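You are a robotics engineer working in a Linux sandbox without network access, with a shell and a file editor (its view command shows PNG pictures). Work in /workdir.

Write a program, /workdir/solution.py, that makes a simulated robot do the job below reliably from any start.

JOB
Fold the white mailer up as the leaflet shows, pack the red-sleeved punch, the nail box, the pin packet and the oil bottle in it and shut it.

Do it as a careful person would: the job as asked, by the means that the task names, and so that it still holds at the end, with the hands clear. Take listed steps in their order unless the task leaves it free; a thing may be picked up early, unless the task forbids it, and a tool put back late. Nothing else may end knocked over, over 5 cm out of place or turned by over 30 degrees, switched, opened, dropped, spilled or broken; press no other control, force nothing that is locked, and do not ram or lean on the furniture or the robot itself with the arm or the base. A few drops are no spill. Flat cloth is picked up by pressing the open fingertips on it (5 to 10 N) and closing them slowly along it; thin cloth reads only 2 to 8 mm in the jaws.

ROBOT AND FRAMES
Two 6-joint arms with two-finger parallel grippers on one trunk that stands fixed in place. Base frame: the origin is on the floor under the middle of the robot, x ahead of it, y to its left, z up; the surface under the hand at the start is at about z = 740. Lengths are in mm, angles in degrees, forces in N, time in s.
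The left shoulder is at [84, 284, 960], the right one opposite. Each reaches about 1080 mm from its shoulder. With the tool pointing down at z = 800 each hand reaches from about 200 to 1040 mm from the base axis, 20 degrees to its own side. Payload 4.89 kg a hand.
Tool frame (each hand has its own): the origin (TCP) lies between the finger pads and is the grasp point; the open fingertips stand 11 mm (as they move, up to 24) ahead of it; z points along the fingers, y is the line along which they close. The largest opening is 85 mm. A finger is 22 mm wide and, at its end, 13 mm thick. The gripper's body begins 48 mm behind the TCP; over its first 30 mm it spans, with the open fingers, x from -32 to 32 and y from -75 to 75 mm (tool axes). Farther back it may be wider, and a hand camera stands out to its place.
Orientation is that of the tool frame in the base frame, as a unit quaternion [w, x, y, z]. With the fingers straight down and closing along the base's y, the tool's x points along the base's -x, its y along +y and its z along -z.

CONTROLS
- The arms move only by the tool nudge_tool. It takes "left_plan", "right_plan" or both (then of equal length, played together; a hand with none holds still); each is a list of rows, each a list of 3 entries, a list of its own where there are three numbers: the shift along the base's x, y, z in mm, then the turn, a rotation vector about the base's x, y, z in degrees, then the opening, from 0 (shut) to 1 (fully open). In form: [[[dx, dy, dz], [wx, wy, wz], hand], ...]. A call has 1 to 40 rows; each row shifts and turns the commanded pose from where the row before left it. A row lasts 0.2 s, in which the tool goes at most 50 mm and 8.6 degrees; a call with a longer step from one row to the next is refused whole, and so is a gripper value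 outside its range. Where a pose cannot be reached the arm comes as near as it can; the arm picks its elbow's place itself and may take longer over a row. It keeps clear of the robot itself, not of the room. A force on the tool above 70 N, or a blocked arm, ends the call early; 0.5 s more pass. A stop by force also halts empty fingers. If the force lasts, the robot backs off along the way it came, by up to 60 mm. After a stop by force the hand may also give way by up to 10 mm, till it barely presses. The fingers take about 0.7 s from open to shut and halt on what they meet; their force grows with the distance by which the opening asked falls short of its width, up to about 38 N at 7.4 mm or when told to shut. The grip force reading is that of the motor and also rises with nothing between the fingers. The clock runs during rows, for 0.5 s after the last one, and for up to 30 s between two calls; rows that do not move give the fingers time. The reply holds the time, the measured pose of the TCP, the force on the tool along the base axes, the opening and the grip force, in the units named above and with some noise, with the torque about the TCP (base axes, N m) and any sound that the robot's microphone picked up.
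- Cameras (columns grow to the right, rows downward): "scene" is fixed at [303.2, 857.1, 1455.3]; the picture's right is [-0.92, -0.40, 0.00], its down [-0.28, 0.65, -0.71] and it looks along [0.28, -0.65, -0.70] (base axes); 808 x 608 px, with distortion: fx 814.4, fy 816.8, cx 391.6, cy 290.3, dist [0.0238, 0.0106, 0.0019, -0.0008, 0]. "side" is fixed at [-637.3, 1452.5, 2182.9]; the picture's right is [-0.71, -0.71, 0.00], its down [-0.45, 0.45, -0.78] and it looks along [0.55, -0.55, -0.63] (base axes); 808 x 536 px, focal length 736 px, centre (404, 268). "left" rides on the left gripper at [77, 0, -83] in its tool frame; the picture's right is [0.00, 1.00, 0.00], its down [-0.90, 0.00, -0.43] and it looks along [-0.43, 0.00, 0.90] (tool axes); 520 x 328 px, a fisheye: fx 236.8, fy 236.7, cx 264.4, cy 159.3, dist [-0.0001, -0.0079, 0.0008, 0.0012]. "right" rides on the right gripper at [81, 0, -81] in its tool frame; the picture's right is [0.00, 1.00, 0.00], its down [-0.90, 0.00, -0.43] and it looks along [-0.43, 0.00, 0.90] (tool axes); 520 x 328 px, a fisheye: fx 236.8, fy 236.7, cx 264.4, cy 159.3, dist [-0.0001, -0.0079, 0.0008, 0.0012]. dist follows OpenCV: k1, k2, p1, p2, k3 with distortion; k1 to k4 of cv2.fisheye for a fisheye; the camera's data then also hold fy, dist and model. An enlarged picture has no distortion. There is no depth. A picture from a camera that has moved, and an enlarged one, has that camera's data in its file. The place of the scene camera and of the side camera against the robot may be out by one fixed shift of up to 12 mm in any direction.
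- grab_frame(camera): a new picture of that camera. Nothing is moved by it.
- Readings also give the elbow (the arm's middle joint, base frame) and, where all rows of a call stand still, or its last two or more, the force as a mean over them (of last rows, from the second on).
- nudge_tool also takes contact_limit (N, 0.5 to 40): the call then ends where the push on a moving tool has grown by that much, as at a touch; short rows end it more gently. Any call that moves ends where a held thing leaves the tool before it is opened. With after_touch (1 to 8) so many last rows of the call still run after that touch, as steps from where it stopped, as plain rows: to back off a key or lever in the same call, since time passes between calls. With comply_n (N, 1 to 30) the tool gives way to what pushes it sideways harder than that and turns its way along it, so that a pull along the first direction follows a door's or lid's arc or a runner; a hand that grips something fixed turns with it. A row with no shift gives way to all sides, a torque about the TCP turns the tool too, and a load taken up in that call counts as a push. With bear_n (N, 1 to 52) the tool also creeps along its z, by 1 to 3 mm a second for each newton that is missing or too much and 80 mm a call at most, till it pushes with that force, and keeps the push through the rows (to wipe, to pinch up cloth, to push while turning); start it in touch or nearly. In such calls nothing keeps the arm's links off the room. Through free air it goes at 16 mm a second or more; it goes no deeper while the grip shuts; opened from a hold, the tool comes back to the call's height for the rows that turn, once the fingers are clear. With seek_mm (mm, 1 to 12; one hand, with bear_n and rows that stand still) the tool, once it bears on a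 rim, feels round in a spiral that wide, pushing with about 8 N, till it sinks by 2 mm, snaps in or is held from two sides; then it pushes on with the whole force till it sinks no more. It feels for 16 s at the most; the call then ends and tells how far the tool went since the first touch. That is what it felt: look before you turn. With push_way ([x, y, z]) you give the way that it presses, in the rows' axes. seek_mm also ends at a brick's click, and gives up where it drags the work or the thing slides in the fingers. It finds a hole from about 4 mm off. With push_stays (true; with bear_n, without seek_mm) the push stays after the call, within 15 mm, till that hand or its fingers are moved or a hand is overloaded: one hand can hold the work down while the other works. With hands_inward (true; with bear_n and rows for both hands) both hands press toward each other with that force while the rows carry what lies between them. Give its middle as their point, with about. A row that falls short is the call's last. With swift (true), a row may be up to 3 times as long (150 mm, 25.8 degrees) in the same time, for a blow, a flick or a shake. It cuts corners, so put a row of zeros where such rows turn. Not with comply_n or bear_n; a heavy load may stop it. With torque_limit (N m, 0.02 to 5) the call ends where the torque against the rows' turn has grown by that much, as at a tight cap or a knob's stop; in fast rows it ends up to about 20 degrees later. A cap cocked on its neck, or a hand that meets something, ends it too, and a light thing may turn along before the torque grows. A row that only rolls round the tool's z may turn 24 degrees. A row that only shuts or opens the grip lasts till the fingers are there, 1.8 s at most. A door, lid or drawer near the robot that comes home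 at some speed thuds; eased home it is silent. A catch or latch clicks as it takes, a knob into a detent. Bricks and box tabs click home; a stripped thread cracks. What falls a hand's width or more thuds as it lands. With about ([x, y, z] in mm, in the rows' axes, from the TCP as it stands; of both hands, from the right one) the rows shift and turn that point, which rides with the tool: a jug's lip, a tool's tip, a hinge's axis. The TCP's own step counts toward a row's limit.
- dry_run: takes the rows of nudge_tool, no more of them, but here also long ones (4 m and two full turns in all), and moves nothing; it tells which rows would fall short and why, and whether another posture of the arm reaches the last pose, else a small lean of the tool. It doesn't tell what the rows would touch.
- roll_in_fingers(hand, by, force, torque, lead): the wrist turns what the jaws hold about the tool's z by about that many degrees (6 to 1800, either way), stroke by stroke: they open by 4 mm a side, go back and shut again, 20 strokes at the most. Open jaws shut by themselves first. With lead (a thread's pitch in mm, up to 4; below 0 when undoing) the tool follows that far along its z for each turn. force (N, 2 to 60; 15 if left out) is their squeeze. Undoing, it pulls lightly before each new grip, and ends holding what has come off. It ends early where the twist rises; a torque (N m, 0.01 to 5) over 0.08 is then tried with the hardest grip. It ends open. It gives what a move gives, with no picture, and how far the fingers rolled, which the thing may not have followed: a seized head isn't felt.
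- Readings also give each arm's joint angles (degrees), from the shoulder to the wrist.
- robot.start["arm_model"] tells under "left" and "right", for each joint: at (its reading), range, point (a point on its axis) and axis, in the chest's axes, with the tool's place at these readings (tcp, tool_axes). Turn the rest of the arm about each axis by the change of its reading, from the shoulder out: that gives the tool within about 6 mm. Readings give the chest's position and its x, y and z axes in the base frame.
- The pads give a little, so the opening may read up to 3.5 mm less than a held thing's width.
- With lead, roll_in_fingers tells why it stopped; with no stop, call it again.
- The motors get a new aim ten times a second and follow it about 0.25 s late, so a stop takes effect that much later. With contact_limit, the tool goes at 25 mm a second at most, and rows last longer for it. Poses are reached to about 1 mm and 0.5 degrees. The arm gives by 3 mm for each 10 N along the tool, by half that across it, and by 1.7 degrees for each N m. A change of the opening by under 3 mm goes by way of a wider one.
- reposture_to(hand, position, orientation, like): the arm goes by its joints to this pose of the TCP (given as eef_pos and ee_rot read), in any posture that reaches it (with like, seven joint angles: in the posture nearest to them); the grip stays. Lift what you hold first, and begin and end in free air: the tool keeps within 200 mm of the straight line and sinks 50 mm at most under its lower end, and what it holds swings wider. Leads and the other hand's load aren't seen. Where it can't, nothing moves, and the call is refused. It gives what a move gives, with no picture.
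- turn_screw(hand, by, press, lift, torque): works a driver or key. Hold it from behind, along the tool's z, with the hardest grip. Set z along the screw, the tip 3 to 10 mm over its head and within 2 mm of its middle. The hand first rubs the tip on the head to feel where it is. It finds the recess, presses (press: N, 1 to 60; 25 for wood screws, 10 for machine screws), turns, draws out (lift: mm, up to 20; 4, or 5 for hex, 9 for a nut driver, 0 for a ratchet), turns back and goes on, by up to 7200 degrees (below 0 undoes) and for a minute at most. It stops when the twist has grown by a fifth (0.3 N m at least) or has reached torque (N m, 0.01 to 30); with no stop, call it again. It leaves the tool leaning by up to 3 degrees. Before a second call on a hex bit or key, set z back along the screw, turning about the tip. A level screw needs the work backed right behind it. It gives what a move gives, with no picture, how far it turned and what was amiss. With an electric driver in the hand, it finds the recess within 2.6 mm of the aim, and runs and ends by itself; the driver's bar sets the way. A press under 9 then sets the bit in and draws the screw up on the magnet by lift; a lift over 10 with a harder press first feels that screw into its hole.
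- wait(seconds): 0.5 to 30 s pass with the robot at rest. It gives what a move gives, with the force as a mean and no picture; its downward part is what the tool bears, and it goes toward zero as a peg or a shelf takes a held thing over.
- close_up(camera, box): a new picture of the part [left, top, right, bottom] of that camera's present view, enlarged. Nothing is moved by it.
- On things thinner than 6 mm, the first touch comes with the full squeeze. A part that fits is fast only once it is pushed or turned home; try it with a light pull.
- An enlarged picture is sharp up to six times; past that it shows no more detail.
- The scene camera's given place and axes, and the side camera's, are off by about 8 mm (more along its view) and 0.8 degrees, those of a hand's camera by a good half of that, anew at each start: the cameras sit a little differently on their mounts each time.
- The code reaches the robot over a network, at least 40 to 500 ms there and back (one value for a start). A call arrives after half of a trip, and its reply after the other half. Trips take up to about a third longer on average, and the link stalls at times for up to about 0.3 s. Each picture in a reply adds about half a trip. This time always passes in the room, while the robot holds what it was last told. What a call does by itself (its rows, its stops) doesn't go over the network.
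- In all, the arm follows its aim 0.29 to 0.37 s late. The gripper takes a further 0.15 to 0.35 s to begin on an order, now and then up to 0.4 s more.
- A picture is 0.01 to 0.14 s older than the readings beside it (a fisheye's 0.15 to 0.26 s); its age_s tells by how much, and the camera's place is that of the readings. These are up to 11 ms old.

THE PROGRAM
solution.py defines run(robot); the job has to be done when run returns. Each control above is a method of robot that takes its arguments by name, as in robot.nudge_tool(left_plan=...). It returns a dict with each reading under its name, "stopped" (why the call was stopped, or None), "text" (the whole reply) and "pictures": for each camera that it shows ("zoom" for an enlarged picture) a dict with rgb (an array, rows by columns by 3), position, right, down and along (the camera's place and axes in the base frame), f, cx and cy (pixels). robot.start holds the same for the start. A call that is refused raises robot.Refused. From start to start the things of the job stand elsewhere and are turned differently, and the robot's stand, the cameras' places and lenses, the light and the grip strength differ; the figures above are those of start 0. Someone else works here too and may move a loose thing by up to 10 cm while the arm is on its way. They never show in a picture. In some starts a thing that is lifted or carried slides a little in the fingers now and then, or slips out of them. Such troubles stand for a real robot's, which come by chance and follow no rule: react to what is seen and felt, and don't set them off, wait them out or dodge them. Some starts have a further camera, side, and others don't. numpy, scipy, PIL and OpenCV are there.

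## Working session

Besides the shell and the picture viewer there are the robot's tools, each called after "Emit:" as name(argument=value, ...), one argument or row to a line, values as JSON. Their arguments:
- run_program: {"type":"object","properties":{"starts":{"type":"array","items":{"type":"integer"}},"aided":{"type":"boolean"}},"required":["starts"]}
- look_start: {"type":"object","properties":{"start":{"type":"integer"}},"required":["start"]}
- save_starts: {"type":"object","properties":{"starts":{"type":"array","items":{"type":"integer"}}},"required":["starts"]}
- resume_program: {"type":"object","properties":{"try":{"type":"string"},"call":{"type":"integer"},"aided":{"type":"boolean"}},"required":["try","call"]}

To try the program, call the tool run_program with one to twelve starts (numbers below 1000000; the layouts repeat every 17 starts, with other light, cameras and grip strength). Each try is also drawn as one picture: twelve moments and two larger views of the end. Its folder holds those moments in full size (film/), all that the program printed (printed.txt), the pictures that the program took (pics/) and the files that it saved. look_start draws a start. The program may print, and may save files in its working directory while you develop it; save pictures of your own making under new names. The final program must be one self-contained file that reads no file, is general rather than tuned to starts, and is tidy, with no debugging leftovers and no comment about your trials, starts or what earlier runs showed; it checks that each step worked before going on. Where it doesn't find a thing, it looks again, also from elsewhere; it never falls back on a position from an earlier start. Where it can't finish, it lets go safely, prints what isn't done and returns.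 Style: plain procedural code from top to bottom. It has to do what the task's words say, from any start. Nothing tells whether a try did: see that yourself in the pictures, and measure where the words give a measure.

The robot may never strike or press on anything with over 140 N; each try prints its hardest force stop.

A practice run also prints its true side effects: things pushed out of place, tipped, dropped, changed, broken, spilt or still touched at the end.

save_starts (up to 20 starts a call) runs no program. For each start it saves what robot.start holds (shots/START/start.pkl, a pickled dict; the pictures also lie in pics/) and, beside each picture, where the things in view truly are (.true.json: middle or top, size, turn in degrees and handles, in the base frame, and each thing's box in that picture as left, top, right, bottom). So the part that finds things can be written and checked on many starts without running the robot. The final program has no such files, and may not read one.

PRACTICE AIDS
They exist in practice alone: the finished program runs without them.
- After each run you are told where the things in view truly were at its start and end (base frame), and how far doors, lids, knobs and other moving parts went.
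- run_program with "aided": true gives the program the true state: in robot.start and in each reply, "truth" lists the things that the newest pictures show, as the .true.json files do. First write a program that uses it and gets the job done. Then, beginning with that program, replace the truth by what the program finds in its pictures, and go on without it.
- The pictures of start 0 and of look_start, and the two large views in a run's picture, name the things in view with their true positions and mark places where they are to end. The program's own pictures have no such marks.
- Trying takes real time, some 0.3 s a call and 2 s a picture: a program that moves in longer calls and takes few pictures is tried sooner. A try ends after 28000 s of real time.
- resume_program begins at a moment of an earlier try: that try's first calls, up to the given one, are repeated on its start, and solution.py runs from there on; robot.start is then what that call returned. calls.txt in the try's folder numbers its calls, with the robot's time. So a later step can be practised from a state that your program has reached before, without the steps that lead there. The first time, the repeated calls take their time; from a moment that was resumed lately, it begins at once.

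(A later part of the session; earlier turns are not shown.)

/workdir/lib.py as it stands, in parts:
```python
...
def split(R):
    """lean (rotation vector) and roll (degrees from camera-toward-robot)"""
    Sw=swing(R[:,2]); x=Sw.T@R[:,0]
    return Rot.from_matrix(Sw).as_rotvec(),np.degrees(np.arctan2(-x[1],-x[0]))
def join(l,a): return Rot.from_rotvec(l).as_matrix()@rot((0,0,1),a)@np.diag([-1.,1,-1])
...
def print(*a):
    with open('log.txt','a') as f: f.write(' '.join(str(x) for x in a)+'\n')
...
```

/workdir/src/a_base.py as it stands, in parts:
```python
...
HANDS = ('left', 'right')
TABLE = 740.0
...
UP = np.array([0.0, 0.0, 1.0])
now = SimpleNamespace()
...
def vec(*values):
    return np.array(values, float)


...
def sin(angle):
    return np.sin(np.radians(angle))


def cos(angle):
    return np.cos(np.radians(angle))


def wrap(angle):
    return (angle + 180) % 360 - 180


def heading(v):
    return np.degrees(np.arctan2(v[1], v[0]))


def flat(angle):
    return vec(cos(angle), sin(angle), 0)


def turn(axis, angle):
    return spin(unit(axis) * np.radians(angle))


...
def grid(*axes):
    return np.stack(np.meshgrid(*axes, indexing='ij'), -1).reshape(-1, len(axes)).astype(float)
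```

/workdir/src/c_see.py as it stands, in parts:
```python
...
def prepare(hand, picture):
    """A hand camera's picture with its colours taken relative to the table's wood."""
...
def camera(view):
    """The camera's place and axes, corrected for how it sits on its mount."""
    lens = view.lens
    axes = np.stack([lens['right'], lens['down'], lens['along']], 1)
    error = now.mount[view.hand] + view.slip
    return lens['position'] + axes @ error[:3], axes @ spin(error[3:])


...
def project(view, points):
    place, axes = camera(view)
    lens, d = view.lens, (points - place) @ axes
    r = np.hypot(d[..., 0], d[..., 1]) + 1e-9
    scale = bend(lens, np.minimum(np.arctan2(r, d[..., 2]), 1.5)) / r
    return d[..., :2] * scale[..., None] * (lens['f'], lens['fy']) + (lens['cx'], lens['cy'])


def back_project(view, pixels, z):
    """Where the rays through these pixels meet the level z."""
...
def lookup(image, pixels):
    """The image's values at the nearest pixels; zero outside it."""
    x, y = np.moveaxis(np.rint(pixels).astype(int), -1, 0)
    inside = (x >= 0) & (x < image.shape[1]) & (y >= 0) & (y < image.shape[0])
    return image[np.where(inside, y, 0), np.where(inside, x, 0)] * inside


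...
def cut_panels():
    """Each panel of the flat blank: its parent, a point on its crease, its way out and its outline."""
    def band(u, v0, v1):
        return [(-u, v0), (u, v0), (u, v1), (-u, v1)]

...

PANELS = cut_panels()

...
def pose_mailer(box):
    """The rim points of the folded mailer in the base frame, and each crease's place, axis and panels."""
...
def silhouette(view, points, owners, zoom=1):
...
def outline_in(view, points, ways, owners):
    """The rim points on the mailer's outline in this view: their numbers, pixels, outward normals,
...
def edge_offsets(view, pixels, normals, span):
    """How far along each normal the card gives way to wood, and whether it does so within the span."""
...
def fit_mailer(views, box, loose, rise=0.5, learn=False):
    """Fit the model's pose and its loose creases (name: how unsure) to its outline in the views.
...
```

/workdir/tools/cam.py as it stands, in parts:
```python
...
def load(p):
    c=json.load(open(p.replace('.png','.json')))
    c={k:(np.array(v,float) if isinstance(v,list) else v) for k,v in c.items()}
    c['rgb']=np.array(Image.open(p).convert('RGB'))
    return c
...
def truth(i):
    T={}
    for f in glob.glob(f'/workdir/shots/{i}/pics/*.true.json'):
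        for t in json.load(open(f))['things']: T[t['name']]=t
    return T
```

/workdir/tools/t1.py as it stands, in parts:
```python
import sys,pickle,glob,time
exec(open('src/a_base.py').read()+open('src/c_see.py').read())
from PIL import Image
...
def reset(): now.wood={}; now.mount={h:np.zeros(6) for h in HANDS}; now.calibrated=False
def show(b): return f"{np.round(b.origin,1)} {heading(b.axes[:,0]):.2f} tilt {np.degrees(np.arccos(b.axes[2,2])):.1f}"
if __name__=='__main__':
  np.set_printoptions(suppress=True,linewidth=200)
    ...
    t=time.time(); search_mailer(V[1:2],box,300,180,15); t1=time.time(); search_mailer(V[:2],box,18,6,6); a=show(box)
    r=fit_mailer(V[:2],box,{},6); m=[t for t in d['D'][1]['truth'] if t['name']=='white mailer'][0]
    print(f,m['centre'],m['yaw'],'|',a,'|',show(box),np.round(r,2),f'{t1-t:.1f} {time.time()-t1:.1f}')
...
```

```bash
cd /workdir && cat > tools/t2.py <<'EOF'
exec(open('tools/t1.py').read().split("if __name__")[0])
acc=0;n=0;res={}
U,Vv=np.meshgrid(np.arange(0,260,.4),np.arange(300,-130,-.4))
for f in sorted(glob.glob('runs/049*/survey.pkl')):
    if '15' in f: continue
    d=pickle.load(open(f,'rb')); reset(); V=[prepare(v['h'],v['pic']) for v in d['D']]
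    m=d['T']['white mailer']; box=SimpleNamespace(origin=vec(*m['centre'][:2],TABLE),axes=turn(UP,m['yaw']),folds={})
    fit_mailer(V[4:],box,{},.5,True); print(show(box),[np.round(now.mount[h]*[1,1,1,57,57,57],2) for h in HANDS])
    P,Wy,O,_=pose_mailer(box)
    for v in V[4:]:
        k,q,nn,g=outline_in(v,P,Wy,O); off,ok=edge_offsets(v,q,nn,3); mm=off/np.linalg.norm(g[:,:2],axis=1)
        for i,o in zip(k[ok],mm[ok]):
            l=box.axes.T@(P[i]-box.origin); res.setdefault((O[i].replace('left ','').replace('right ',''),round(abs(l[0])),round(l[1])),[]).append(o)
        for s in(1,-1):
            q=project(v,np.stack([s*U,Vv,U*0+3],-1)@box.axes.T+box.origin).astype(np.float32)
            w=cv2.remap((v.wood|v.card).astype(np.float32),q[...,0],q[...,1],1)>.01
            w=cv2.dilate(w.astype(np.uint8),np.ones((15,15)))[...,None]
            acc=acc+w*cv2.remap(v.lens['rgb'].astype(np.float32),q[...,0],q[...,1],cv2.INTER_CUBIC); n=n+w
im=np.clip(acc/np.maximum(n,1)*1.3,0,255).astype(np.uint8)
for name,p in PANELS.items():
    cv2.polylines(im,[np.array([(u/.4,(300-v)/.4) for u,v in p[3]]).round().astype(np.int32)],True,(255,0,0),1)
Image.fromarray(im).save('v/s.png')
for name in sorted({k[0] for k in res}):
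    print(name,' '.join(f'{k[1]},{k[2]}:{np.median(v):.1f}' for k,v in sorted(res.items()) if k[0]==name and len(v)>7 and abs(np.median(v))>.45), 'ALL %.2f'%np.median(sum([v for k,v in res.items() if k[0]==name],[])))
EOF
python3 tools/t2.py
```

```text
[ 705.6 -138.4  740.2] 145.01 tilt 0.1 [array([-1.18, -1.75,  7.86, -0.17,  0.37,  0.04]), array([ 0.89,  4.04,  1.65, -0.48, -0.21, -0.06])]
[764.3 -58.5 740.4] 18.09 tilt 0.1 [array([ 2.12, -3.13,  4.4 , -0.02, -0.14, -0.13]), array([ 0.09, -0.19,  8.51, -0.31, -0.02, -0.04])]
back ear 111,116:1.5 117,116:1.4 123,115:1.1 129,115:0.9 147,108:0.6 153,104:0.7 153,105:0.8 158,81:0.5 158,94:0.5 159,74:0.5 159,88:0.5 ALL 0.71
front 0,-119:-8.2 7,-119:-7.1 ALL -0.12
front ear 111,-116:0.5 117,-116:0.5 141,-112:-0.6 147,-108:-0.5 158,-94:0.6 ALL 0.20
inner 182,-56:-0.8 189,-56:-1.1 195,-56:-1.3 195,56:-0.6 202,-56:-1.6 202,56:-0.8 208,-56:-1.9 208,56:-1.1 215,-56:-2.3 215,56:-1.5 221,-56:-2.7 221,56:-1.8 228,-56:-3.1 228,56:-2.2 234,-49:-0.9 234,-42:-0.5 234,-35:0.6 234,-28:0.7 234,-21:0.7 234,-14:-0.9 234,-7:-0.9 234,0:-0.5 234,7:-0.9 234,14:-1.1 234,28:0.9 234,35:0.7 234,49:-1.4 235,-49:-1.3 235,-42:-0.5 235,-35:0.8 235,-28:0.8 235,-21:0.8 235,-14:-1.1 235,-7:-1.3 235,0:-1.0 235,7:-1.1 235,14:-1.1 235,28:0.8 235,35:0.8 235,49:-1.2 ALL -0.94
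lid 97,228:0.7 ALL 0.67
outer 162,-60:-0.6 ALL 0.17
tuck 3,289:-0.7 10,289:-0.8 17,289:-0.7 24,289:-0.8 31,289:-0.8 38,289:-0.7 45,289:-0.7 51,289:-0.7 58,289:-0.7 65,289:-0.7 77,288:-1.0 86,283:-0.8 91,274:-0.5 ALL -0.40
wing 107,125:0.5 116,131:0.7 121,134:0.9 129,143:0.9 133,148:0.8 ALL 0.34
```

View /workdir/v/s.png

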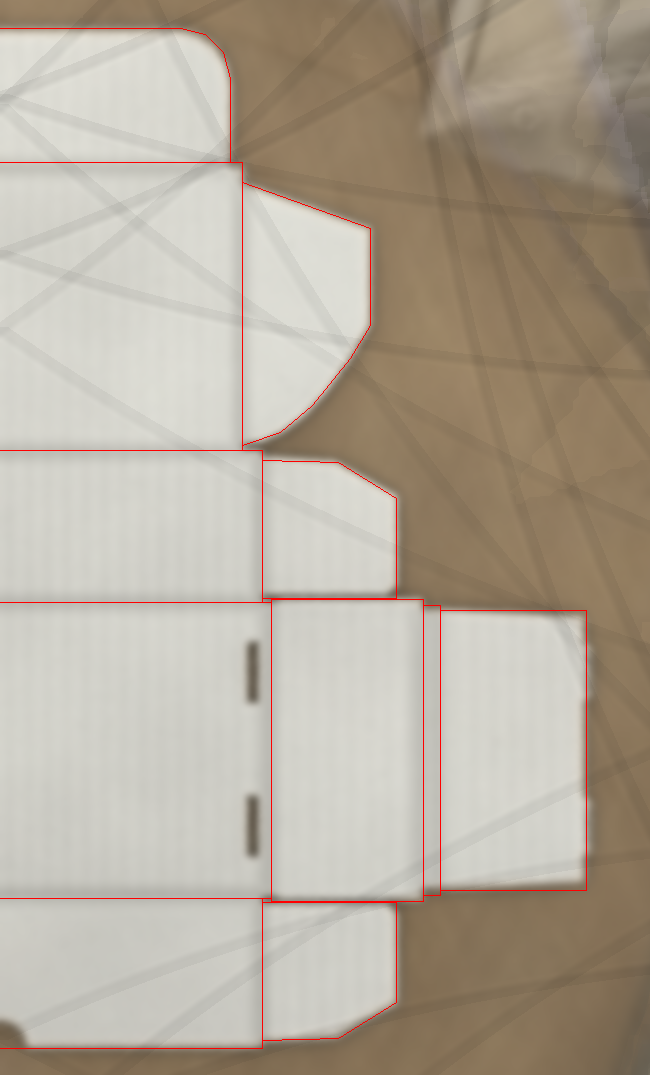

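```bash
cd /workdir && python3 - <<'EOF'
s=open('src/c_see.py').read()
a=s.index("    def band(u, v0, v1):"); b=s.index("PANELS = cut_panels()")
s=s[:a]+'''    def across(half):
        return half + [(-u, v) for u, v in half[::-1]]

    def along(half):
        return half + [(u, -v) for u, v in half[::-1]]

    corner = [(72 + 20 * cos(a), 268 + 20 * sin(a)) for a in range(0, 91, 30)]
    ear = [(104.8, 61), (158.8, 61), (158.8, 101), (135, 115.3), (104.8, 117.2)]
    wing = [(96.8, 122), (112, 126.3), (125.3, 137), (140.6, 156.8), (148, 170), (148, 209), (96.8, 227.5)]
    inner = [(175.9, 56), (233.4, 53), (233.4, 42), (235.4, 40), (235.4, 20), (233.4, 18)]
    panels = {
        'floor': (None, (0, 0), 0, across([(108.3, -59), (108.3, 59)])),
        'front': ('floor', (0, -59), -90, across([(5, -110), (10.5, -119.2), (104.8, -119.2), (104.8, -59)])),
        'back': ('floor', (0, 59), 90, across([(104.8, 59), (104.8, 120)])),
        'lid': ('back', (0, 120), 90, across([(96.8, 120), (96.8, 235)])),
        'tuck': ('lid', (0, 235), 90, across([(92, 235)] + corner))}
    for s, name in ((1, 'right '), (-1, 'left ')):
        for part, parent, u, outline in (
                ('front ear', 'front', 104.8, [(u, -v) for u, v in ear]),
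                ('back ear', 'back', 104.8, ear),
                ('wing', 'lid', 96.8, wing),
                ('outer', 'floor', 108.3, along([(108.3, 60.3), (169.1, 60.3)])),
                ('top', name + 'outer', 169.1, along([(169.1, 58), (175.9, 58)])),
                ('inner', name + 'top', 175.9, along(inner))):
            panels[name + part] = (parent, (s * u, 0), 90 - 90 * s, [(s * a, b) for a, b in outline])
    return panels


'''+s[b:]
s+='''# ---------------------------------------------------------------- the things to pack

THINGS = {
    'punch': ('red', (75, 32, 32)),
    'nail box': ('yellow', (70, 42, 22)),
    'pin packet': ('blue', (55, 36, 18)),
    'oil bottle': ('white', (52, 32, 18))}


def blobs(mask, least):
    """The outlines of a mask's patches."""
    mask = cv2.morphologyEx(mask.astype(np.uint8), cv2.MORPH_CLOSE, np.ones((3, 3), np.uint8))
    outlines = cv2.findContours(mask, cv2.RETR_EXTERNAL, cv2.CHAIN_APPROX_NONE)[0]
    return [outline[:, 0].astype(float) for outline in outlines if len(outline) >= least]


def match_block(view, outline, size, level, rounded):
    """Fit a block of this size, lying on any face at this level, to an outline in the picture."""
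    ways, yaws, best = np.arange(0, 180, 7.5), np.arange(180.0), None
    rays = np.stack([cos(ways), sin(ways)])
    for order in ((0, 1, 2), (0, 2, 1), (1, 2, 0))[:1 if rounded else 3]:
        length, width, height = (size[i] for i in order)
        points = back_project(view, outline, TABLE + level + height / 2)
        low, high = (points[:, :2] @ rays).min(0), (points[:, :2] @ rays).max(0)
        sight = points.mean(0) - camera(view)[0]
        shadow = abs(sight[:2] @ rays / sight[2]) * height * (0.5 if rounded else 1)
        expected = length * abs(cos(ways - yaws[:, None])) + width * abs(sin(ways - yaws[:, None])) + shadow
        misfits = np.sqrt(((high - low - expected) ** 2).mean(1)) + 3 * order[0] + 3 * (order[1] == 2)
        if best is None or misfits.min() < best.misfit:
            centre = vec(*np.linalg.lstsq(rays.T, (low + high) / 2, rcond=None)[0], points[0, 2])
            best = SimpleNamespace(centre=centre, way=flat(yaws[misfits.argmin()]), misfit=misfits.min(),
                                   size=(length, width, height), distance=np.linalg.norm(sight))
    return best


def spot_thing(name, views, level=0):
    """The best match for a thing in these views, or None. Its way points to the shaft or the nozzle."""
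    colour, size = THINGS[name]
    found = []
    for view in views:
        mask, nozzles = getattr(view, colour), None
        if name == 'oil bottle':
            points, _, owners, _ = pose_mailer(now.box)
            mask = mask & (cv2.dilate(silhouette(view, points, owners), np.ones((5, 5), np.uint8)) == 0)
            nozzles = [back_project(view, o, TABLE + level + 9).mean(0) for o in blobs(view.green, 3)]
        for outline in blobs(mask, 16):
            thing = match_block(view, outline, size, level + 6 * (name == 'punch'), name == 'punch')
            if name == 'punch':
                ends = [lookup(view.wood, project(view, thing.centre + np.outer(s * np.arange(45, 95, 3), thing.way)))
                        for s in (1, -1)]
                thing.way *= 1 if ends[0].sum() < ends[1].sum() else -1
            if nozzles is not None:
                near = [n - thing.centre for n in nozzles if np.linalg.norm(n - thing.centre) < 48]
                if not near:
                    continue
                thing.way *= 1 if near[0] @ thing.way > 0 else -1
            if thing.misfit < 12 and 250 < thing.centre[0] < 1100 and abs(thing.centre[1]) < 800:
                found.append(thing)
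    return min(found, key=lambda thing: thing.misfit + thing.distance / 80, default=None)


'''
open('src/c_see.py','w').write(s)
EOF
python3 tools/t1.py | grep -v '^       '; cat > tools/t3.py <<'EOF'
exec(open('tools/t1.py').read().split("if __name__")[0])
np.set_printoptions(suppress=True,linewidth=200)
ims=[]
for f in sorted(glob.glob('runs/04[89]*/survey.pkl')):
    d=pickle.load(open(f,'rb')); reset(); V=[prepare(v['h'],v['pic']) for v in d['D']]
    m=[t for t in d['D'][1]['truth'] if t['name']=='white mailer'][0]; box=now.box=SimpleNamespace(origin=vec(*m['centre'][:2],TABLE),axes=turn(UP,m['yaw']),folds={})
    if 'start7' not in f: fit_mailer(V[4:],box,{},.5,True)
    for n in THINGS:
        T=d['T'][n if n!='punch' else 'red-sleeved punch']; B=turn(UP,T['yaw']); s=''
        for v in V[:4]:
            t=spot_thing(n,[v])
            s+=' | '+(f"{np.round(B.T@(t.centre-T['centre']))[:2]} {wrap(heading(t.way)-T['yaw']):.0f} m{t.misfit:.1f} h{t.size[2]}" if t else '-')
        print(n[:4],s)
    G=grid(np.arange(1200,200,-5),np.arange(950,-750,-5),[TABLE]).reshape(200,-1,3)
    w=sum(lookup(v.wood,project(v,G)).astype(int) for v in V[:4]); ims.append((np.minimum(w,3)*85).astype(np.uint8))
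Image.fromarray(np.vstack([np.hstack(ims[:2]),np.hstack(ims[2:])])).resize((1360,800),0).save('v/s.png')
EOF
python3 tools/t3.py
```

```text
runs/048_start7/survey.pkl [718.0, -130.0, 750.0] -26.0 | [ 709. -135.  740.] -27.00 tilt 0.0 | [ 710.3 -133.3  750.3] -26.48 tilt 2.9 [1.   2.78] 2.4 0.1
   cal [ 739.8 -110.5  740.1] -23.64 tilt 0.7 [0.42 0.57] [array([ 0.9 ,  1.09, -5.21,  0.16, -0.15,  0.14]), array([ 5.53, -1.26, 10.45,  0.09, -0.45,  0.17])]
   slips [0.81 1.21 0.95 0.07 0.06 0.06]
runs/049_start12/survey.pkl [706.0, -139.0, 741.0] 145.0 | [ 700. -141.  740.] 145.00 tilt 0.0 | [ 699.8 -137.   742.7] 144.93 tilt 0.4 [1.01 2.8 ] 1.7 0.1
   cal [ 705.5 -138.7  740.2] 145.00 tilt 0.1 [1.   0.45] [array([-1.06, -2.1 ,  7.99, -0.21,  0.37,  0.04]), array([ 1.24,  3.51,  1.57, -0.53, -0.24, -0.05])]
   slips [0.41 0.55 0.41 0.04 0.03 0.03]
runs/049_start15/survey.pkl [674.0, -42.0, 743.0] -116.0 | [676. -48. 740.] -117.00 tilt 0.0 | [674.7 -46.4 740.4] -116.29 tilt 0.6 [0.99 2.77] 1.7 0.1
   cal [676.9 -37.8 740. ] -116.47 tilt 0.3 [1.   0.42] [array([-0.12, -5.06,  0.97, -0.26,  0.39,  0.25]), array([ 3.54, -2.33, -5.43,  0.21,  0.47,  0.41])]
   slips [0.47 0.67 0.62 0.05 0.02 0.04]
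runs/049_start5/survey.pkl [765.0, -58.0, 741.0] 18.0 | [766. -60. 740.] 18.00 tilt 0.0 | [759.1 -61.5 746.5] 18.02 tilt 0.3 [0.99 2.85] 1.8 0.1
   cal [764.2 -58.1 740.4] 18.13 tilt 0.1 [1.   0.44] [array([ 2.09, -3.26,  4.41, -0.02, -0.13, -0.17]), array([ 0.88,  0.1 ,  8.66, -0.26, -0.11, -0.08])]
   slips [0.29 0.36 0.45 0.02 0.03 0.03]
punc  | [-880.  603.] 130 m10.8 h32 | - | - | -
nail  | [-1. -1.] 1 m2.0 h22 | [-6.  4.] 2 m7.5 h22 | [-2. -0.] 1 m3.1 h22 | [-11.   6.] 7 m10.3 h22
pin   | [ 3. -1.] -178 m7.2 h18 | - | [ 3. -3.] -177 m9.2 h18 | [  2. -11.] 175 m11.2 h18
oil   | [-11.   1.] -3 m7.9 h18 | [-16.   8.] -90 m10.1 h52 | - | -
punc  | [-258. 1137.] -98 m8.6 h32 | - | [-22.  -0.] 154 m9.0 h32 | -
nail  | [-1. -1.] -1 m2.2 h22 | [ 2. -3.] 3 m10.5 h22 | [0. 0.] 3 m2.3 h22 | -
pin   | [-1.  1.] 176 m7.7 h18 | - | [ 0. -1.] -180 m7.6 h18 | -
oil   | [-10.   2.] 0 m7.8 h18 | - | [-11.   1.] 3 m11.2 h18 | -
punc  | [  417. -1027.] 93 m5.9 h32 | - | - | -
nail  | [ 0. -1.] -180 m2.0 h22 | [-3. -1.] 177 m11.3 h22 | [-2. -2.] 179 m2.9 h22 | -
pin   | [2. 2.] -2 m5.5 h18 | [0. 1.] 2 m8.8 h18 | [4. 0.] -2 m9.0 h18 | [ 1. -1.] -2 m7.7 h18
oil   | [-13.   1.] -2 m9.3 h18 | - | - | -
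punc  | [-501. 1008.] -80 m5.2 h32 | - | - | -
nail  | [ 0. -1.] 0 m2.5 h22 | [ 1. -2.] 3 m10.0 h22 | [-0.  2.] -2 m3.1 h22 | -
pin   | [-1.  2.] -177 m10.2 h18 | - | [ 5. -2.] -179 m8.6 h18 | -
oil   | [-10.  -1.] 0 m10.6 h18 | - | [-13.   2.] 0 m11.9 h18 | -
```

View /workdir/v/s.png

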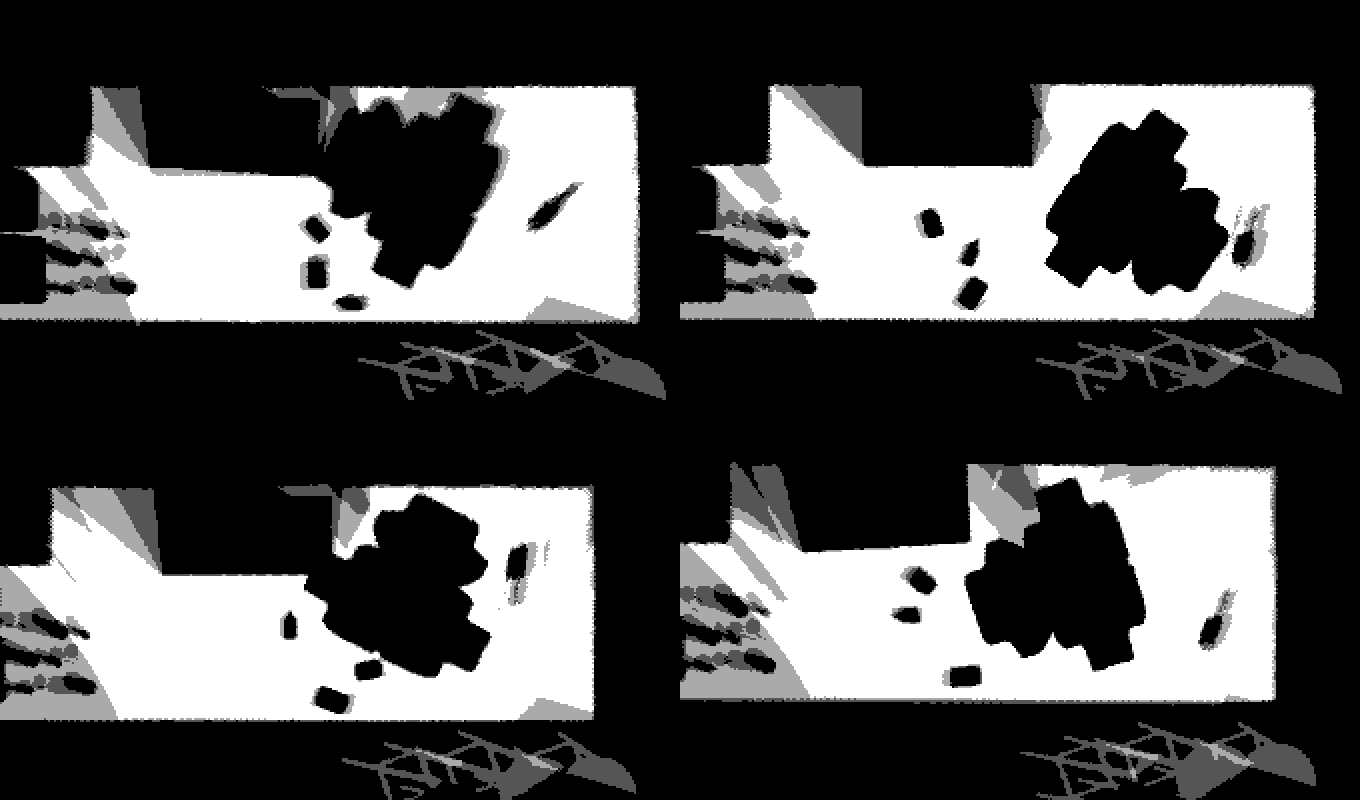

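```bash
cd /workdir && cat > tools/t4.py <<'EOF'
exec(open('tools/t1.py').read().split("if __name__")[0])
sys.path.insert(0,'tools'); import cam
np.set_printoptions(suppress=True,linewidth=200)
R={n:[] for n in THINGS}; ims=[]
for i in range(17):
    T=cam.truth(i)
    for h in HANDS:
        reset(); v=prepare(h,cam.load(f'shots/{i}/pics/000_{h}.png'))
        for n,(c,size) in THINGS.items():
            t=T[n if n!='punch' else 'red-sleeved punch']; B=turn(UP,t['yaw']); C=np.array(t['centre']); q=project(v,C)
            if not(20<q[0]<500 and 25<q[1]<165): continue
            s=C-camera(v)[0]; px=np.linalg.norm(s)/237
            if np.hypot(s[0],s[1])>.8*abs(s[2]): continue
            for o in blobs(getattr(v,c),16):
                p=(back_project(v,o,C[2])-C)@B
                if np.linalg.norm(p.mean(0))<40:
                    sh=abs(s@B/s[2])*size[2]*(.5 if n=='punch' else 1)
                    R[n].append(np.r_[np.ptp(p,axis=0)[:2]-sh[:2],(p.max(0)+p.min(0))[:2]/2,px])
                    x,y=q.astype(int); im=cv2.copyMakeBorder(v.lens['rgb'],50,50,50,50,0).copy(); 
                    im2=cv2.resize(im[y:y+100,x:x+100],None,fx=2,fy=2,interpolation=cv2.INTER_CUBIC)
                    cv2.polylines(im2,[((o-[x,y]+50)*2+.5).astype(np.int32)],True,(255,0,255),1); ims.append((n,im2))
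for n in R: print(n,len(R[n]),np.round(np.median(R[n],0),1),np.round(np.std(R[n],0),1))
Image.fromarray(np.vstack([np.hstack(([m for k,m in ims if k==n]*4)[:7]) for n in THINGS])).save('v/s.png')
EOF
python3 tools/t4.py
```

```text
punch 12 [ 60.7  26.7 -26.9   1.3   1.7] [2.4 1.1 4.8 4.1 0.2]
nail box 9 [72.6 45.1  0.7  0.5  1.6] [2.5 0.8 2.8 4.1 0.1]
pin packet 11 [54.4 36.2 -0.6  1.   1.7] [1.6 1.3 3.7 3.8 0.1]
oil bottle 11 [48.9 30.2 -9.6 -2.3  1.6] [2.2 1.4 3.  2.8 0.1]
```

View /workdir/v/s.png

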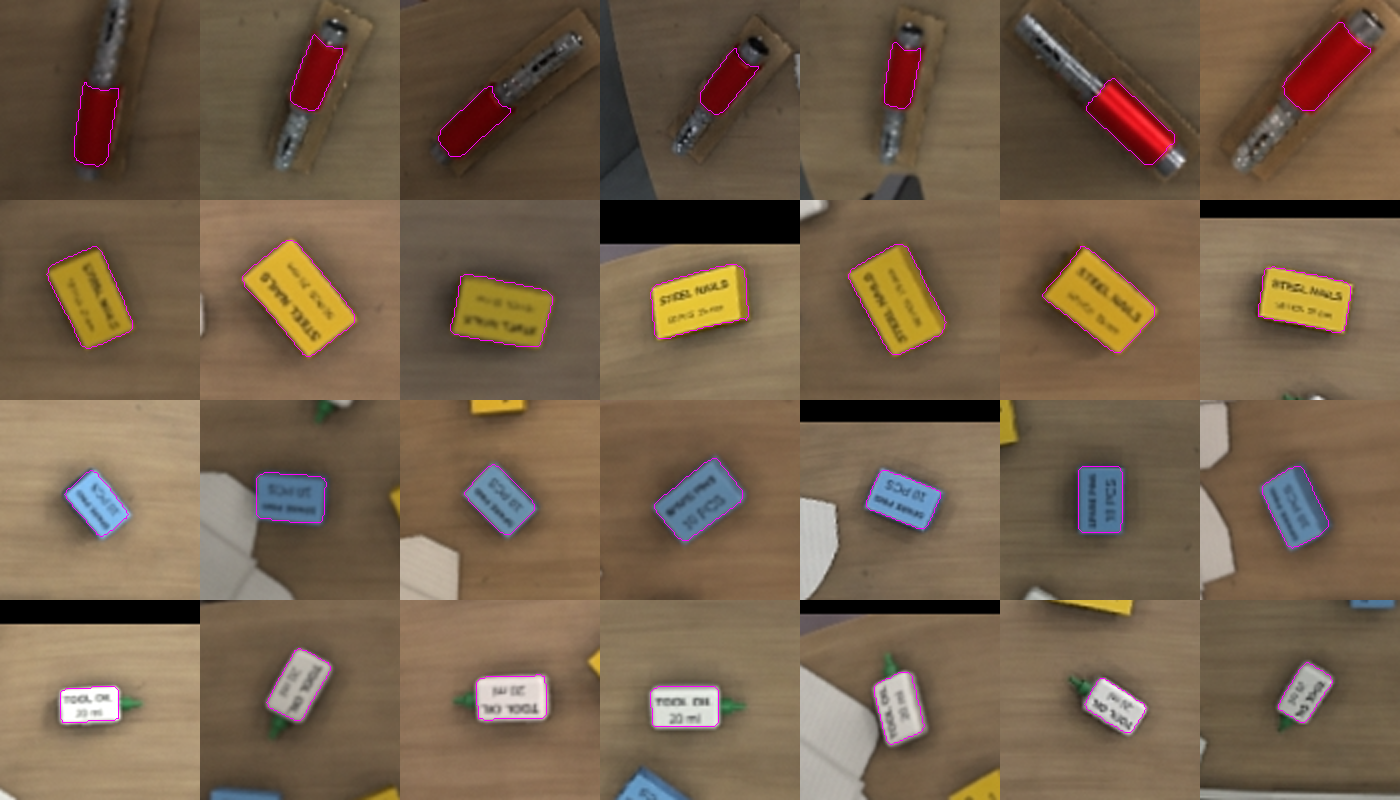

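```bash
cd /workdir && cat runs/0[34]*/log.txt runs/02*/log.txt | grep -E "STOP|TXT" | sed -E 's/[0-9]+(\.[0-9]+)?/N/g' | sort | uniq -c | sort -rn | head -30 | cut -c1-260; grep -h -i "stopped" runs/0[34]*/calls.txt | head -3 | cut -c1-400; sed -n 1,3p runs/046*/calls.txt | cut -c1-300; ./lg 027 170 | head -32; ./lg 029 170 | head -30
```

```text
      2    TXT N left hand out of reach, approached as far as the arm can: row N (row N: the arm would meet the robot's body; short by N mm and N degrees)
      2    TXT N heard: click, click
      1    TXT N right hand out of reach, approached as far as the arm can: row N (row N: joint N at its end (N is at the shoulder); short by N mm and N degrees)
      1    STOP N row N (left hand): the force on the tool passed its limit a
1 5.4 s nudge_tool
2 7.3 s nudge_tool
3 17.5 s nudge_tool
027_start13 10:10
3 pinch l tip 112,2,7 w36.9 F -1.3,-0.7,6.9 oF -1,1,1  M 2,2,2 -70 0
6 under r tip 88,-118,8 w0.0 F -0.3,0.1,0.6 oF -1,-0,-0 fw=0.0 M -1,-1,45 -90 0
8 down l tip 109,0,9 w36.9 F -1.2,0.4,12.0 oF 0,-2,1 fw=19.9 M -2,1,2 -90 1
9 f72 r tip 85,-86,42 w0.0 F 1.0,-3.7,-2.0 oF -3,0,15 fw=68.4 M -2,2,1 -90 0
10 rel r tip 99,-141,107 w0.0 F 0.5,-0.9,-0.1 oF -0,0,14 fw=32.6 M -2,2,1 -90 0
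12 under r tip 75,257,11 w0.0 F 0.9,-0.9,-0.7 oF -1,1,-1 bw=-0.5 l=0.4 tf=-0.0 M -2,0,49 -90 0
14 down l tip 109,2,7 w36.9 F -1.9,0.6,14.7 oF 1,1,-0 bw=7.4 l=5.8 tf=0.4 M -1,0,1 -90 0
15 b78 r tip 75,112,181 w0.0 F -0.7,1.3,0.3 oF -1,-0,14 bw=71.5 l=10.3 tf=1.0 M 0,1,2 -90 0
18 rel r tip 143,268,64 w0.0 F 1.0,0.6,-0.6 oF -2,-0,14 bw=30.3 l=0.6 tf=1.0 M 0,1,1 -90 0
19 off l tip 108,-1,64 w47.4 F -0.6,-0.4,0.5 oF -0,0,0 fw=32.5 bw=30.0 l=0.6 tf=1.0 M 0,0,2 -90 0
21 hold l tip -194,-2,4 w86.2 F -0.0,-4.1,31.0 oF 0,-0,-0  M 0,1,2 -90 0
22 b90 r tip 78,70,189 w0.0 F 0.2,1.7,-0.1 oF -0,-6,32 bw=30.0? l=7.7 tf=1.0 M 0,1,5 -90 2
23 b145 r tip 68,-92,116 w0.0 F -1.2,0.4,1.1 oF 0,-5,31 bw=30.0? l=11.7 tf=1.2 M 0,0,2 -90 0
25 b160 r tip 69,-112,72 w0.0 F -1.3,0.2,1.7 oF -0,-4,31 bw=30.0? l=29.1 tf=1.4 M 0,0,2 -90 0
26 b160 r tip 69,-112,72 w0.0 F -0.2,0.7,0.6 oF 1,-4,31 bw=30.0? l=29.1 tf=1.4 M 0,0,2 -90 0
27 rel r tip 68,118,286 w0.0 F -0.8,-0.4,-0.6 oF 0,-4,29 bw=82.4 l=14.5 tf=1.4 M 0,1,2 -90 0
28 at r tip -68,-122,19 w0.0 F 0.2,-0.8,-0.3 oF 0,-4,31 fw=32.4 M 0,1,2 -90 0
29 f120 r tip -70,-47,47 w0.0 F 0.7,-3.8,2.9 oF -0,-4,30 fw=116.5 M 0,1,2 -90 0
31 f148 r tip -69,-29,35 w0.0 F 0.8,-2.9,6.3 oF -0,-4,30 fw=141.2 M 0,2,1 -90 0
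32 rel r tip -68,-98,47 w0.0 F -0.5,0.2,0.0 oF 0,-4,30 fw=83.8 bw=82.4 l=14.5 tf=1.4? M 0,2,2 -90 0
34 f148 r tip -68,-32,34 w0.0 F 0.3,-5.2,5.7 oF 1,-3,31 fw=139.4 M 0,2,1 -90 0
35 rel r tip -70,-99,47 w0.0 F 0.7,-0.7,0.3 oF 0,-3,31 fw=83.8 bw=82.4 l=14.5 tf=1.4? M 0,2,2 -90 0
37 f148 r tip -70,-30,34 w0.0 F 1.1,-6.3,6.7 oF 0,-2,30 fw=140.5 M 0,2,1 -90 0
38 rel r tip -70,-100,44 w0.0 F -1.9,-0.4,0.4 oF 0,-2,30 fw=83.8 bw=82.4 l=14.4 tf=1.4? M 0,2,2 -90 0
43 end l tip -194,-4,111 w84.1 F 0.2,-0.4,-0.4 oF -1,-0,-0 fw=83.8? bw=82.4? l=14.4? tf=1.3? M 0,2,1 -90 0
029_start13 10:10
2 wp l tip -43,-58,8 w2.7 F -1.5,-4.2,20.6 oF 0,1,-1 fw=90.0 M 0,1,1 -90 0
3 fe60 r tip 139,-34,24 w0.0 F 1.7,-0.6,0.1 oF -1,-2,19 rfe=94.8 rbe=-6.4 fw=90.1 bw=81.8 M -1,1,2 -89 0
4 fe r tip 85,-29,25 w0.0 F 0.9,0.3,0.4 oF -1,-2,19 rfe=154.6 rbe=-6.4 fw=89.8 bw=81.8 M -1,2,2 -89 0
5 rel r tip 149,-40,108 w0.0 F 0.6,-0.0,-0.7 oF -2,-1,19 rfe=72.3 rbe=-6.4? fw=89.8 bw=81.8 M -1,2,2 -89 0
6 be60 r tip 137,32,24 w0.0 F 0.9,0.1,-0.1 oF -2,-3,20 rfe=72.3 rbe=64.6 fw=89.9 bw=88.6 M -1,2,2 -89 0
7 be r tip 85,28,23 w0.0 F 0.6,-0.4,-0.4 oF -2,-3,19 rfe=89.0 rbe=142.8 fw=90.0 bw=81.6 M 0,0,2 -90 0
10 rel r tip 198,-3,131 w0.0 F 0.2,-0.4,-0.3 oF -2,-4,21 rfe=72.9 rbe=68.9 fw=90.0 bw=81.0 M 0,0,2 -90 0
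14 wp r tip 30,-61,9 w2.8 F 2.0,-3.2,17.4 oF 0,-0,0 fw=89.7 M -1,-2,1 -90 0
15 fe60 l tip -144,-31,14 w0.0 F -1.2,-0.3,0.8 oF 1,-2,22 lfe=87.0 lbe=-6.4 fw=89.8 bw=79.3 M 1,1,2 -90 0
16 fe l tip -88,-28,16 w0.0 F -1.1,1.4,0.4 oF 2,-3,19 lfe=159.0 lbe=-6.4 fw=89.4 bw=79.3 M 1,1,2 -90 0
17 rel l tip -150,-38,104 w0.0 F -0.2,0.3,-1.1 oF 2,-2,20 lfe=92.6 lbe=-6.4? fw=89.5 bw=79.3 M 1,1,2 -90 0
18 be60 l tip -139,36,16 w0.0 F -0.5,1.8,-0.2 oF 2,-2,19 lfe=92.6 lbe=60.6 fw=89.5 bw=79.3? M 1,1,2 -90 0
19 be l tip -84,29,16 w0.0 F -0.6,-0.3,0.8 oF 2,-3,20 lfe=92.6 lbe=139.7 fw=89.4 bw=79.8 M 1,2,2 -90 0
21 rel l tip -201,0,119 w0.0 F -0.2,-0.6,-0.7 oF 2,-2,18 lfe=74.4 lbe=64.8 fw=89.4 bw=79.7 M 0,2,2 -90 0
25 push l tip -246,0,-1 w0.0 F -3.3,-0.3,5.0 oF -0,-1,18 low=0.1 lwt=-0.5 liw=0.4 lbe=64.8 bw=79.7 M 0,0,1 -90 0
26 up l tip -228,-0,55 w0.0 F 0.2,0.1,-1.0 oF 0,-1,18 low=0.4 lwt=-0.5 liw=-0.2 lbe=64.8 bw=79.7 M 0,0,2 -90 0
27 60 l tip -181,0,92 w0.0 F 0.8,1.1,-1.5 oF 0,-2,18 low=0.4 lwt=-0.5 liw=-0.2 lbe=64.8 bw=79.7? M 0,0,2 -90 0
ABORT 27
```

```bash
cd /workdir && cat runs/*/log.txt runs/*/printed.txt 2>/dev/null | grep -E "STOP|stopped" | sed -E 's/[0-9]+(\.[0-9]+)?/N/g' | cut -c1-240 | sort | uniq -c | sort -rn | head -12; ./lg 036 170 | head -24;  ./lg 037 170 | head -24
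```

```text
      5    STOP N stopped in row N (left hand): the force on the tool changed by as much as was asked; the commanded pose now lies on the row's line, as far along as the tool got
      4    STOP N row N (left hand): the force on the tool changed 
      3 dict_keys(['stopped', 'text', 't', 'left_eef_pos', 'left_ee_rot', 'left_contact_force', 'left_ft_torque', 'left_width', 'left_grasp_force', 'left_joint angles', 'left_elbow', 'right_eef_pos', 'right_ee_rot', 'right_contact_force', 'right_ft
      3    STOP N row N (right hand): the held thing left the tool;
      3    STOP N row N (left hand): the force on the tool changed by as much as was asked; the c
      2 stopped in row N (left hand): the force on the tool passed its limit at N N (the readings are from after the stop); the commanded pose is now the measured one
      1 stopped in row N (right hand): the force on the tool changed by as much as was asked; the commanded pose now lies on the row's line, as far along as the tool got
      1    STOP N stopped in row N (right hand): the force on the tool changed by as much as was asked; the commanded pose now lies on the row's line, as far along as the tool got
      1    STOP N stopped in row N (left hand): the force on the tool changed by as much as was asked; the commanded pose now li
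      1    STOP N stopped in row N (left hand): the force on the tool changed by as much as was asked; the commanded pose now l
      1    STOP N row N (right hand): the force on the tool passed its limit 
      1    STOP N row N (right hand): the force on the tool passed 
036_start13 10:10
    ~~~~^^^^^^^
  File "solution.py", line 21, in init
    S[h]=[0,0,robot.start[h+'_width']/85]; sync(h)
              ~~~~~~~~~~~^^^^^^^^^^^^
KeyError: 'left_width'
037_start13 10:10
   TXT 2 heard: click, click
2 seat l tip -104,0,65 w0.0 F 0.2,-4.1,9.1 oF -1,-1,19 low=89.6 lwt=81.4 liw=97.8 bw=88.1? M 0,0,1 -91 0
3 seat l tip -102,1,63 w0.0 F 0.4,-4.3,20.3 oF -0,-1,18 low=89.8 lwt=92.4 liw=88.1 bw=88.1? M 0,0,1 -91 0
4 rel l tip -104,0,84 w0.0 F 1.4,0.1,0.6 oF 0,-1,21 low=89.5 lwt=91.3 liw=88.1 bw=88.1? M 0,0,1 -91 0
6 free r tip 231,-67,150 w0.1 F 0.4,0.3,-0.1 oF -0,0,-1 bw=87.8 M 0,0,1 -91 0
10 sh l tip -107,0,16 w9.6 F -0.9,-4.8,16.7 oF -0,0,1 bw=87.8 M -2,-1,1 -91 0
11 lift l tip -103,-1,30 w9.1 F 0.6,-0.4,-1.6 oF -1,-1,11 row=0.0? rwt=0.8 riw=0.6 rfe=74.8? rbe=83.4? bw=87.8? M 4,-1,29 -91 7
12 under r tip 213,-15,9 w0.1 F 0.6,-0.5,2.1 oF -2,0,-1 row=0.2 rwt=0.8 riw=0.6 rfe=74.8? rbe=83.4? bw=87.8? M 4,-1,29 -91 7
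14 down l tip -104,-1,15 w9.1 F -2.0,-4.2,19.6 oF 1,2,0 row=9.8 rwt=5.1 riw=4.5 rfe=74.8? rbe=83.4? bw=87.8? M 1,-1,3 -91 1
15 66 r tip 147,-16,55 w0.1 F 3.9,0.8,2.7 oF -10,0,20 row=90.4 rwt=-23.1 riw=-45.0 rfe=90.0 rbe=90.0 bw=87.8? M -3,-0,1 -91 0
16 90 r tip 125,-15,73 w0.1 F 18.3,-3.0,25.3 oF -11,0,20 row=92.4 rwt=12.5 riw=-55.4 rfe=123.6 rbe=90.0? bw=87.8? M -3,1,1 -91 0
17 turn r tip 246,-3,78 w0.1 F 0.2,0.2,0.4 oF -5,-1,20 row=92.4? rwt=-0.1 riw=-25.0 rfe=123.6? rbe=90.0? bw=87.8? M -2,1,1 -91 0
18 90 r tip 125,-1,101 w0.1 F 0.9,0.6,-0.1 oF -5,-1,20 row=90.4 rwt=6.7 riw=-12.4 rfe=90.6 rbe=90.0? bw=87.8? M -1,1,2 -91 0
19 top r tip 97,-3,66 w38.7 F 1.2,-0.3,3.2 oF -5,1,20 row=90.4 rwt=19.6 riw=81.5 rfe=90.2 rbe=90.0 bw=87.8? M -1,1,1 -91 0
21 dn r tip 97,-0,16 w30.7 F -2.1,-1.3,2.2 oF -4,2,18 row=90.4 rwt=22.8 riw=134.6 rfe=89.9 rbe=90.1 bw=87.8? M -1,2,1 -91 0
23 shut r tip 106,-1,21 w9.4 F 5.8,0.3,-5.8 oF -4,1,20 row=90.4 rwt=58.0 riw=121.5 rfe=89.9 rbe=89.9 bw=87.8? M 1,2,6 -90 2
24 rel r tip 104,1,88 w29.9 F 0.3,-0.3,0.0 oF -0,0,19 row=90.4? rwt=28.4 riw=74.7 rfe=88.2 rbe=85.0 bw=87.8? M 1,2,2 -91 0
26 seat r tip 99,2,64 w0.0 F -2.8,-3.1,8.9 oF 0,1,20 row=51.2 rwt=31.1 riw=88.9 bw=87.8? M 1,2,1 -91 0
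27 seat r tip 97,1,64 w0.0 F -1.8,-6.7,22.8 oF -0,2,16 row=52.5 rwt=29.2 riw=90.9 bw=87.8? M 1,2,1 -91 0
28 rel r tip 100,0,84 w0.0 F 0.2,-0.4,0.0 oF 1,1,19 row=52.5? rwt=28.5 riw=74.7 bw=87.8? M 1,2,2 -91 0
31 end r tip 235,-71,147 w0.0 F 0.3,0.5,0.6 oF -1,-0,1 fw=85.6? bw=86.4? M -1,1,1 -91 0cat: /workdir/runs/036_start13/log.txt: No such file or directory
```

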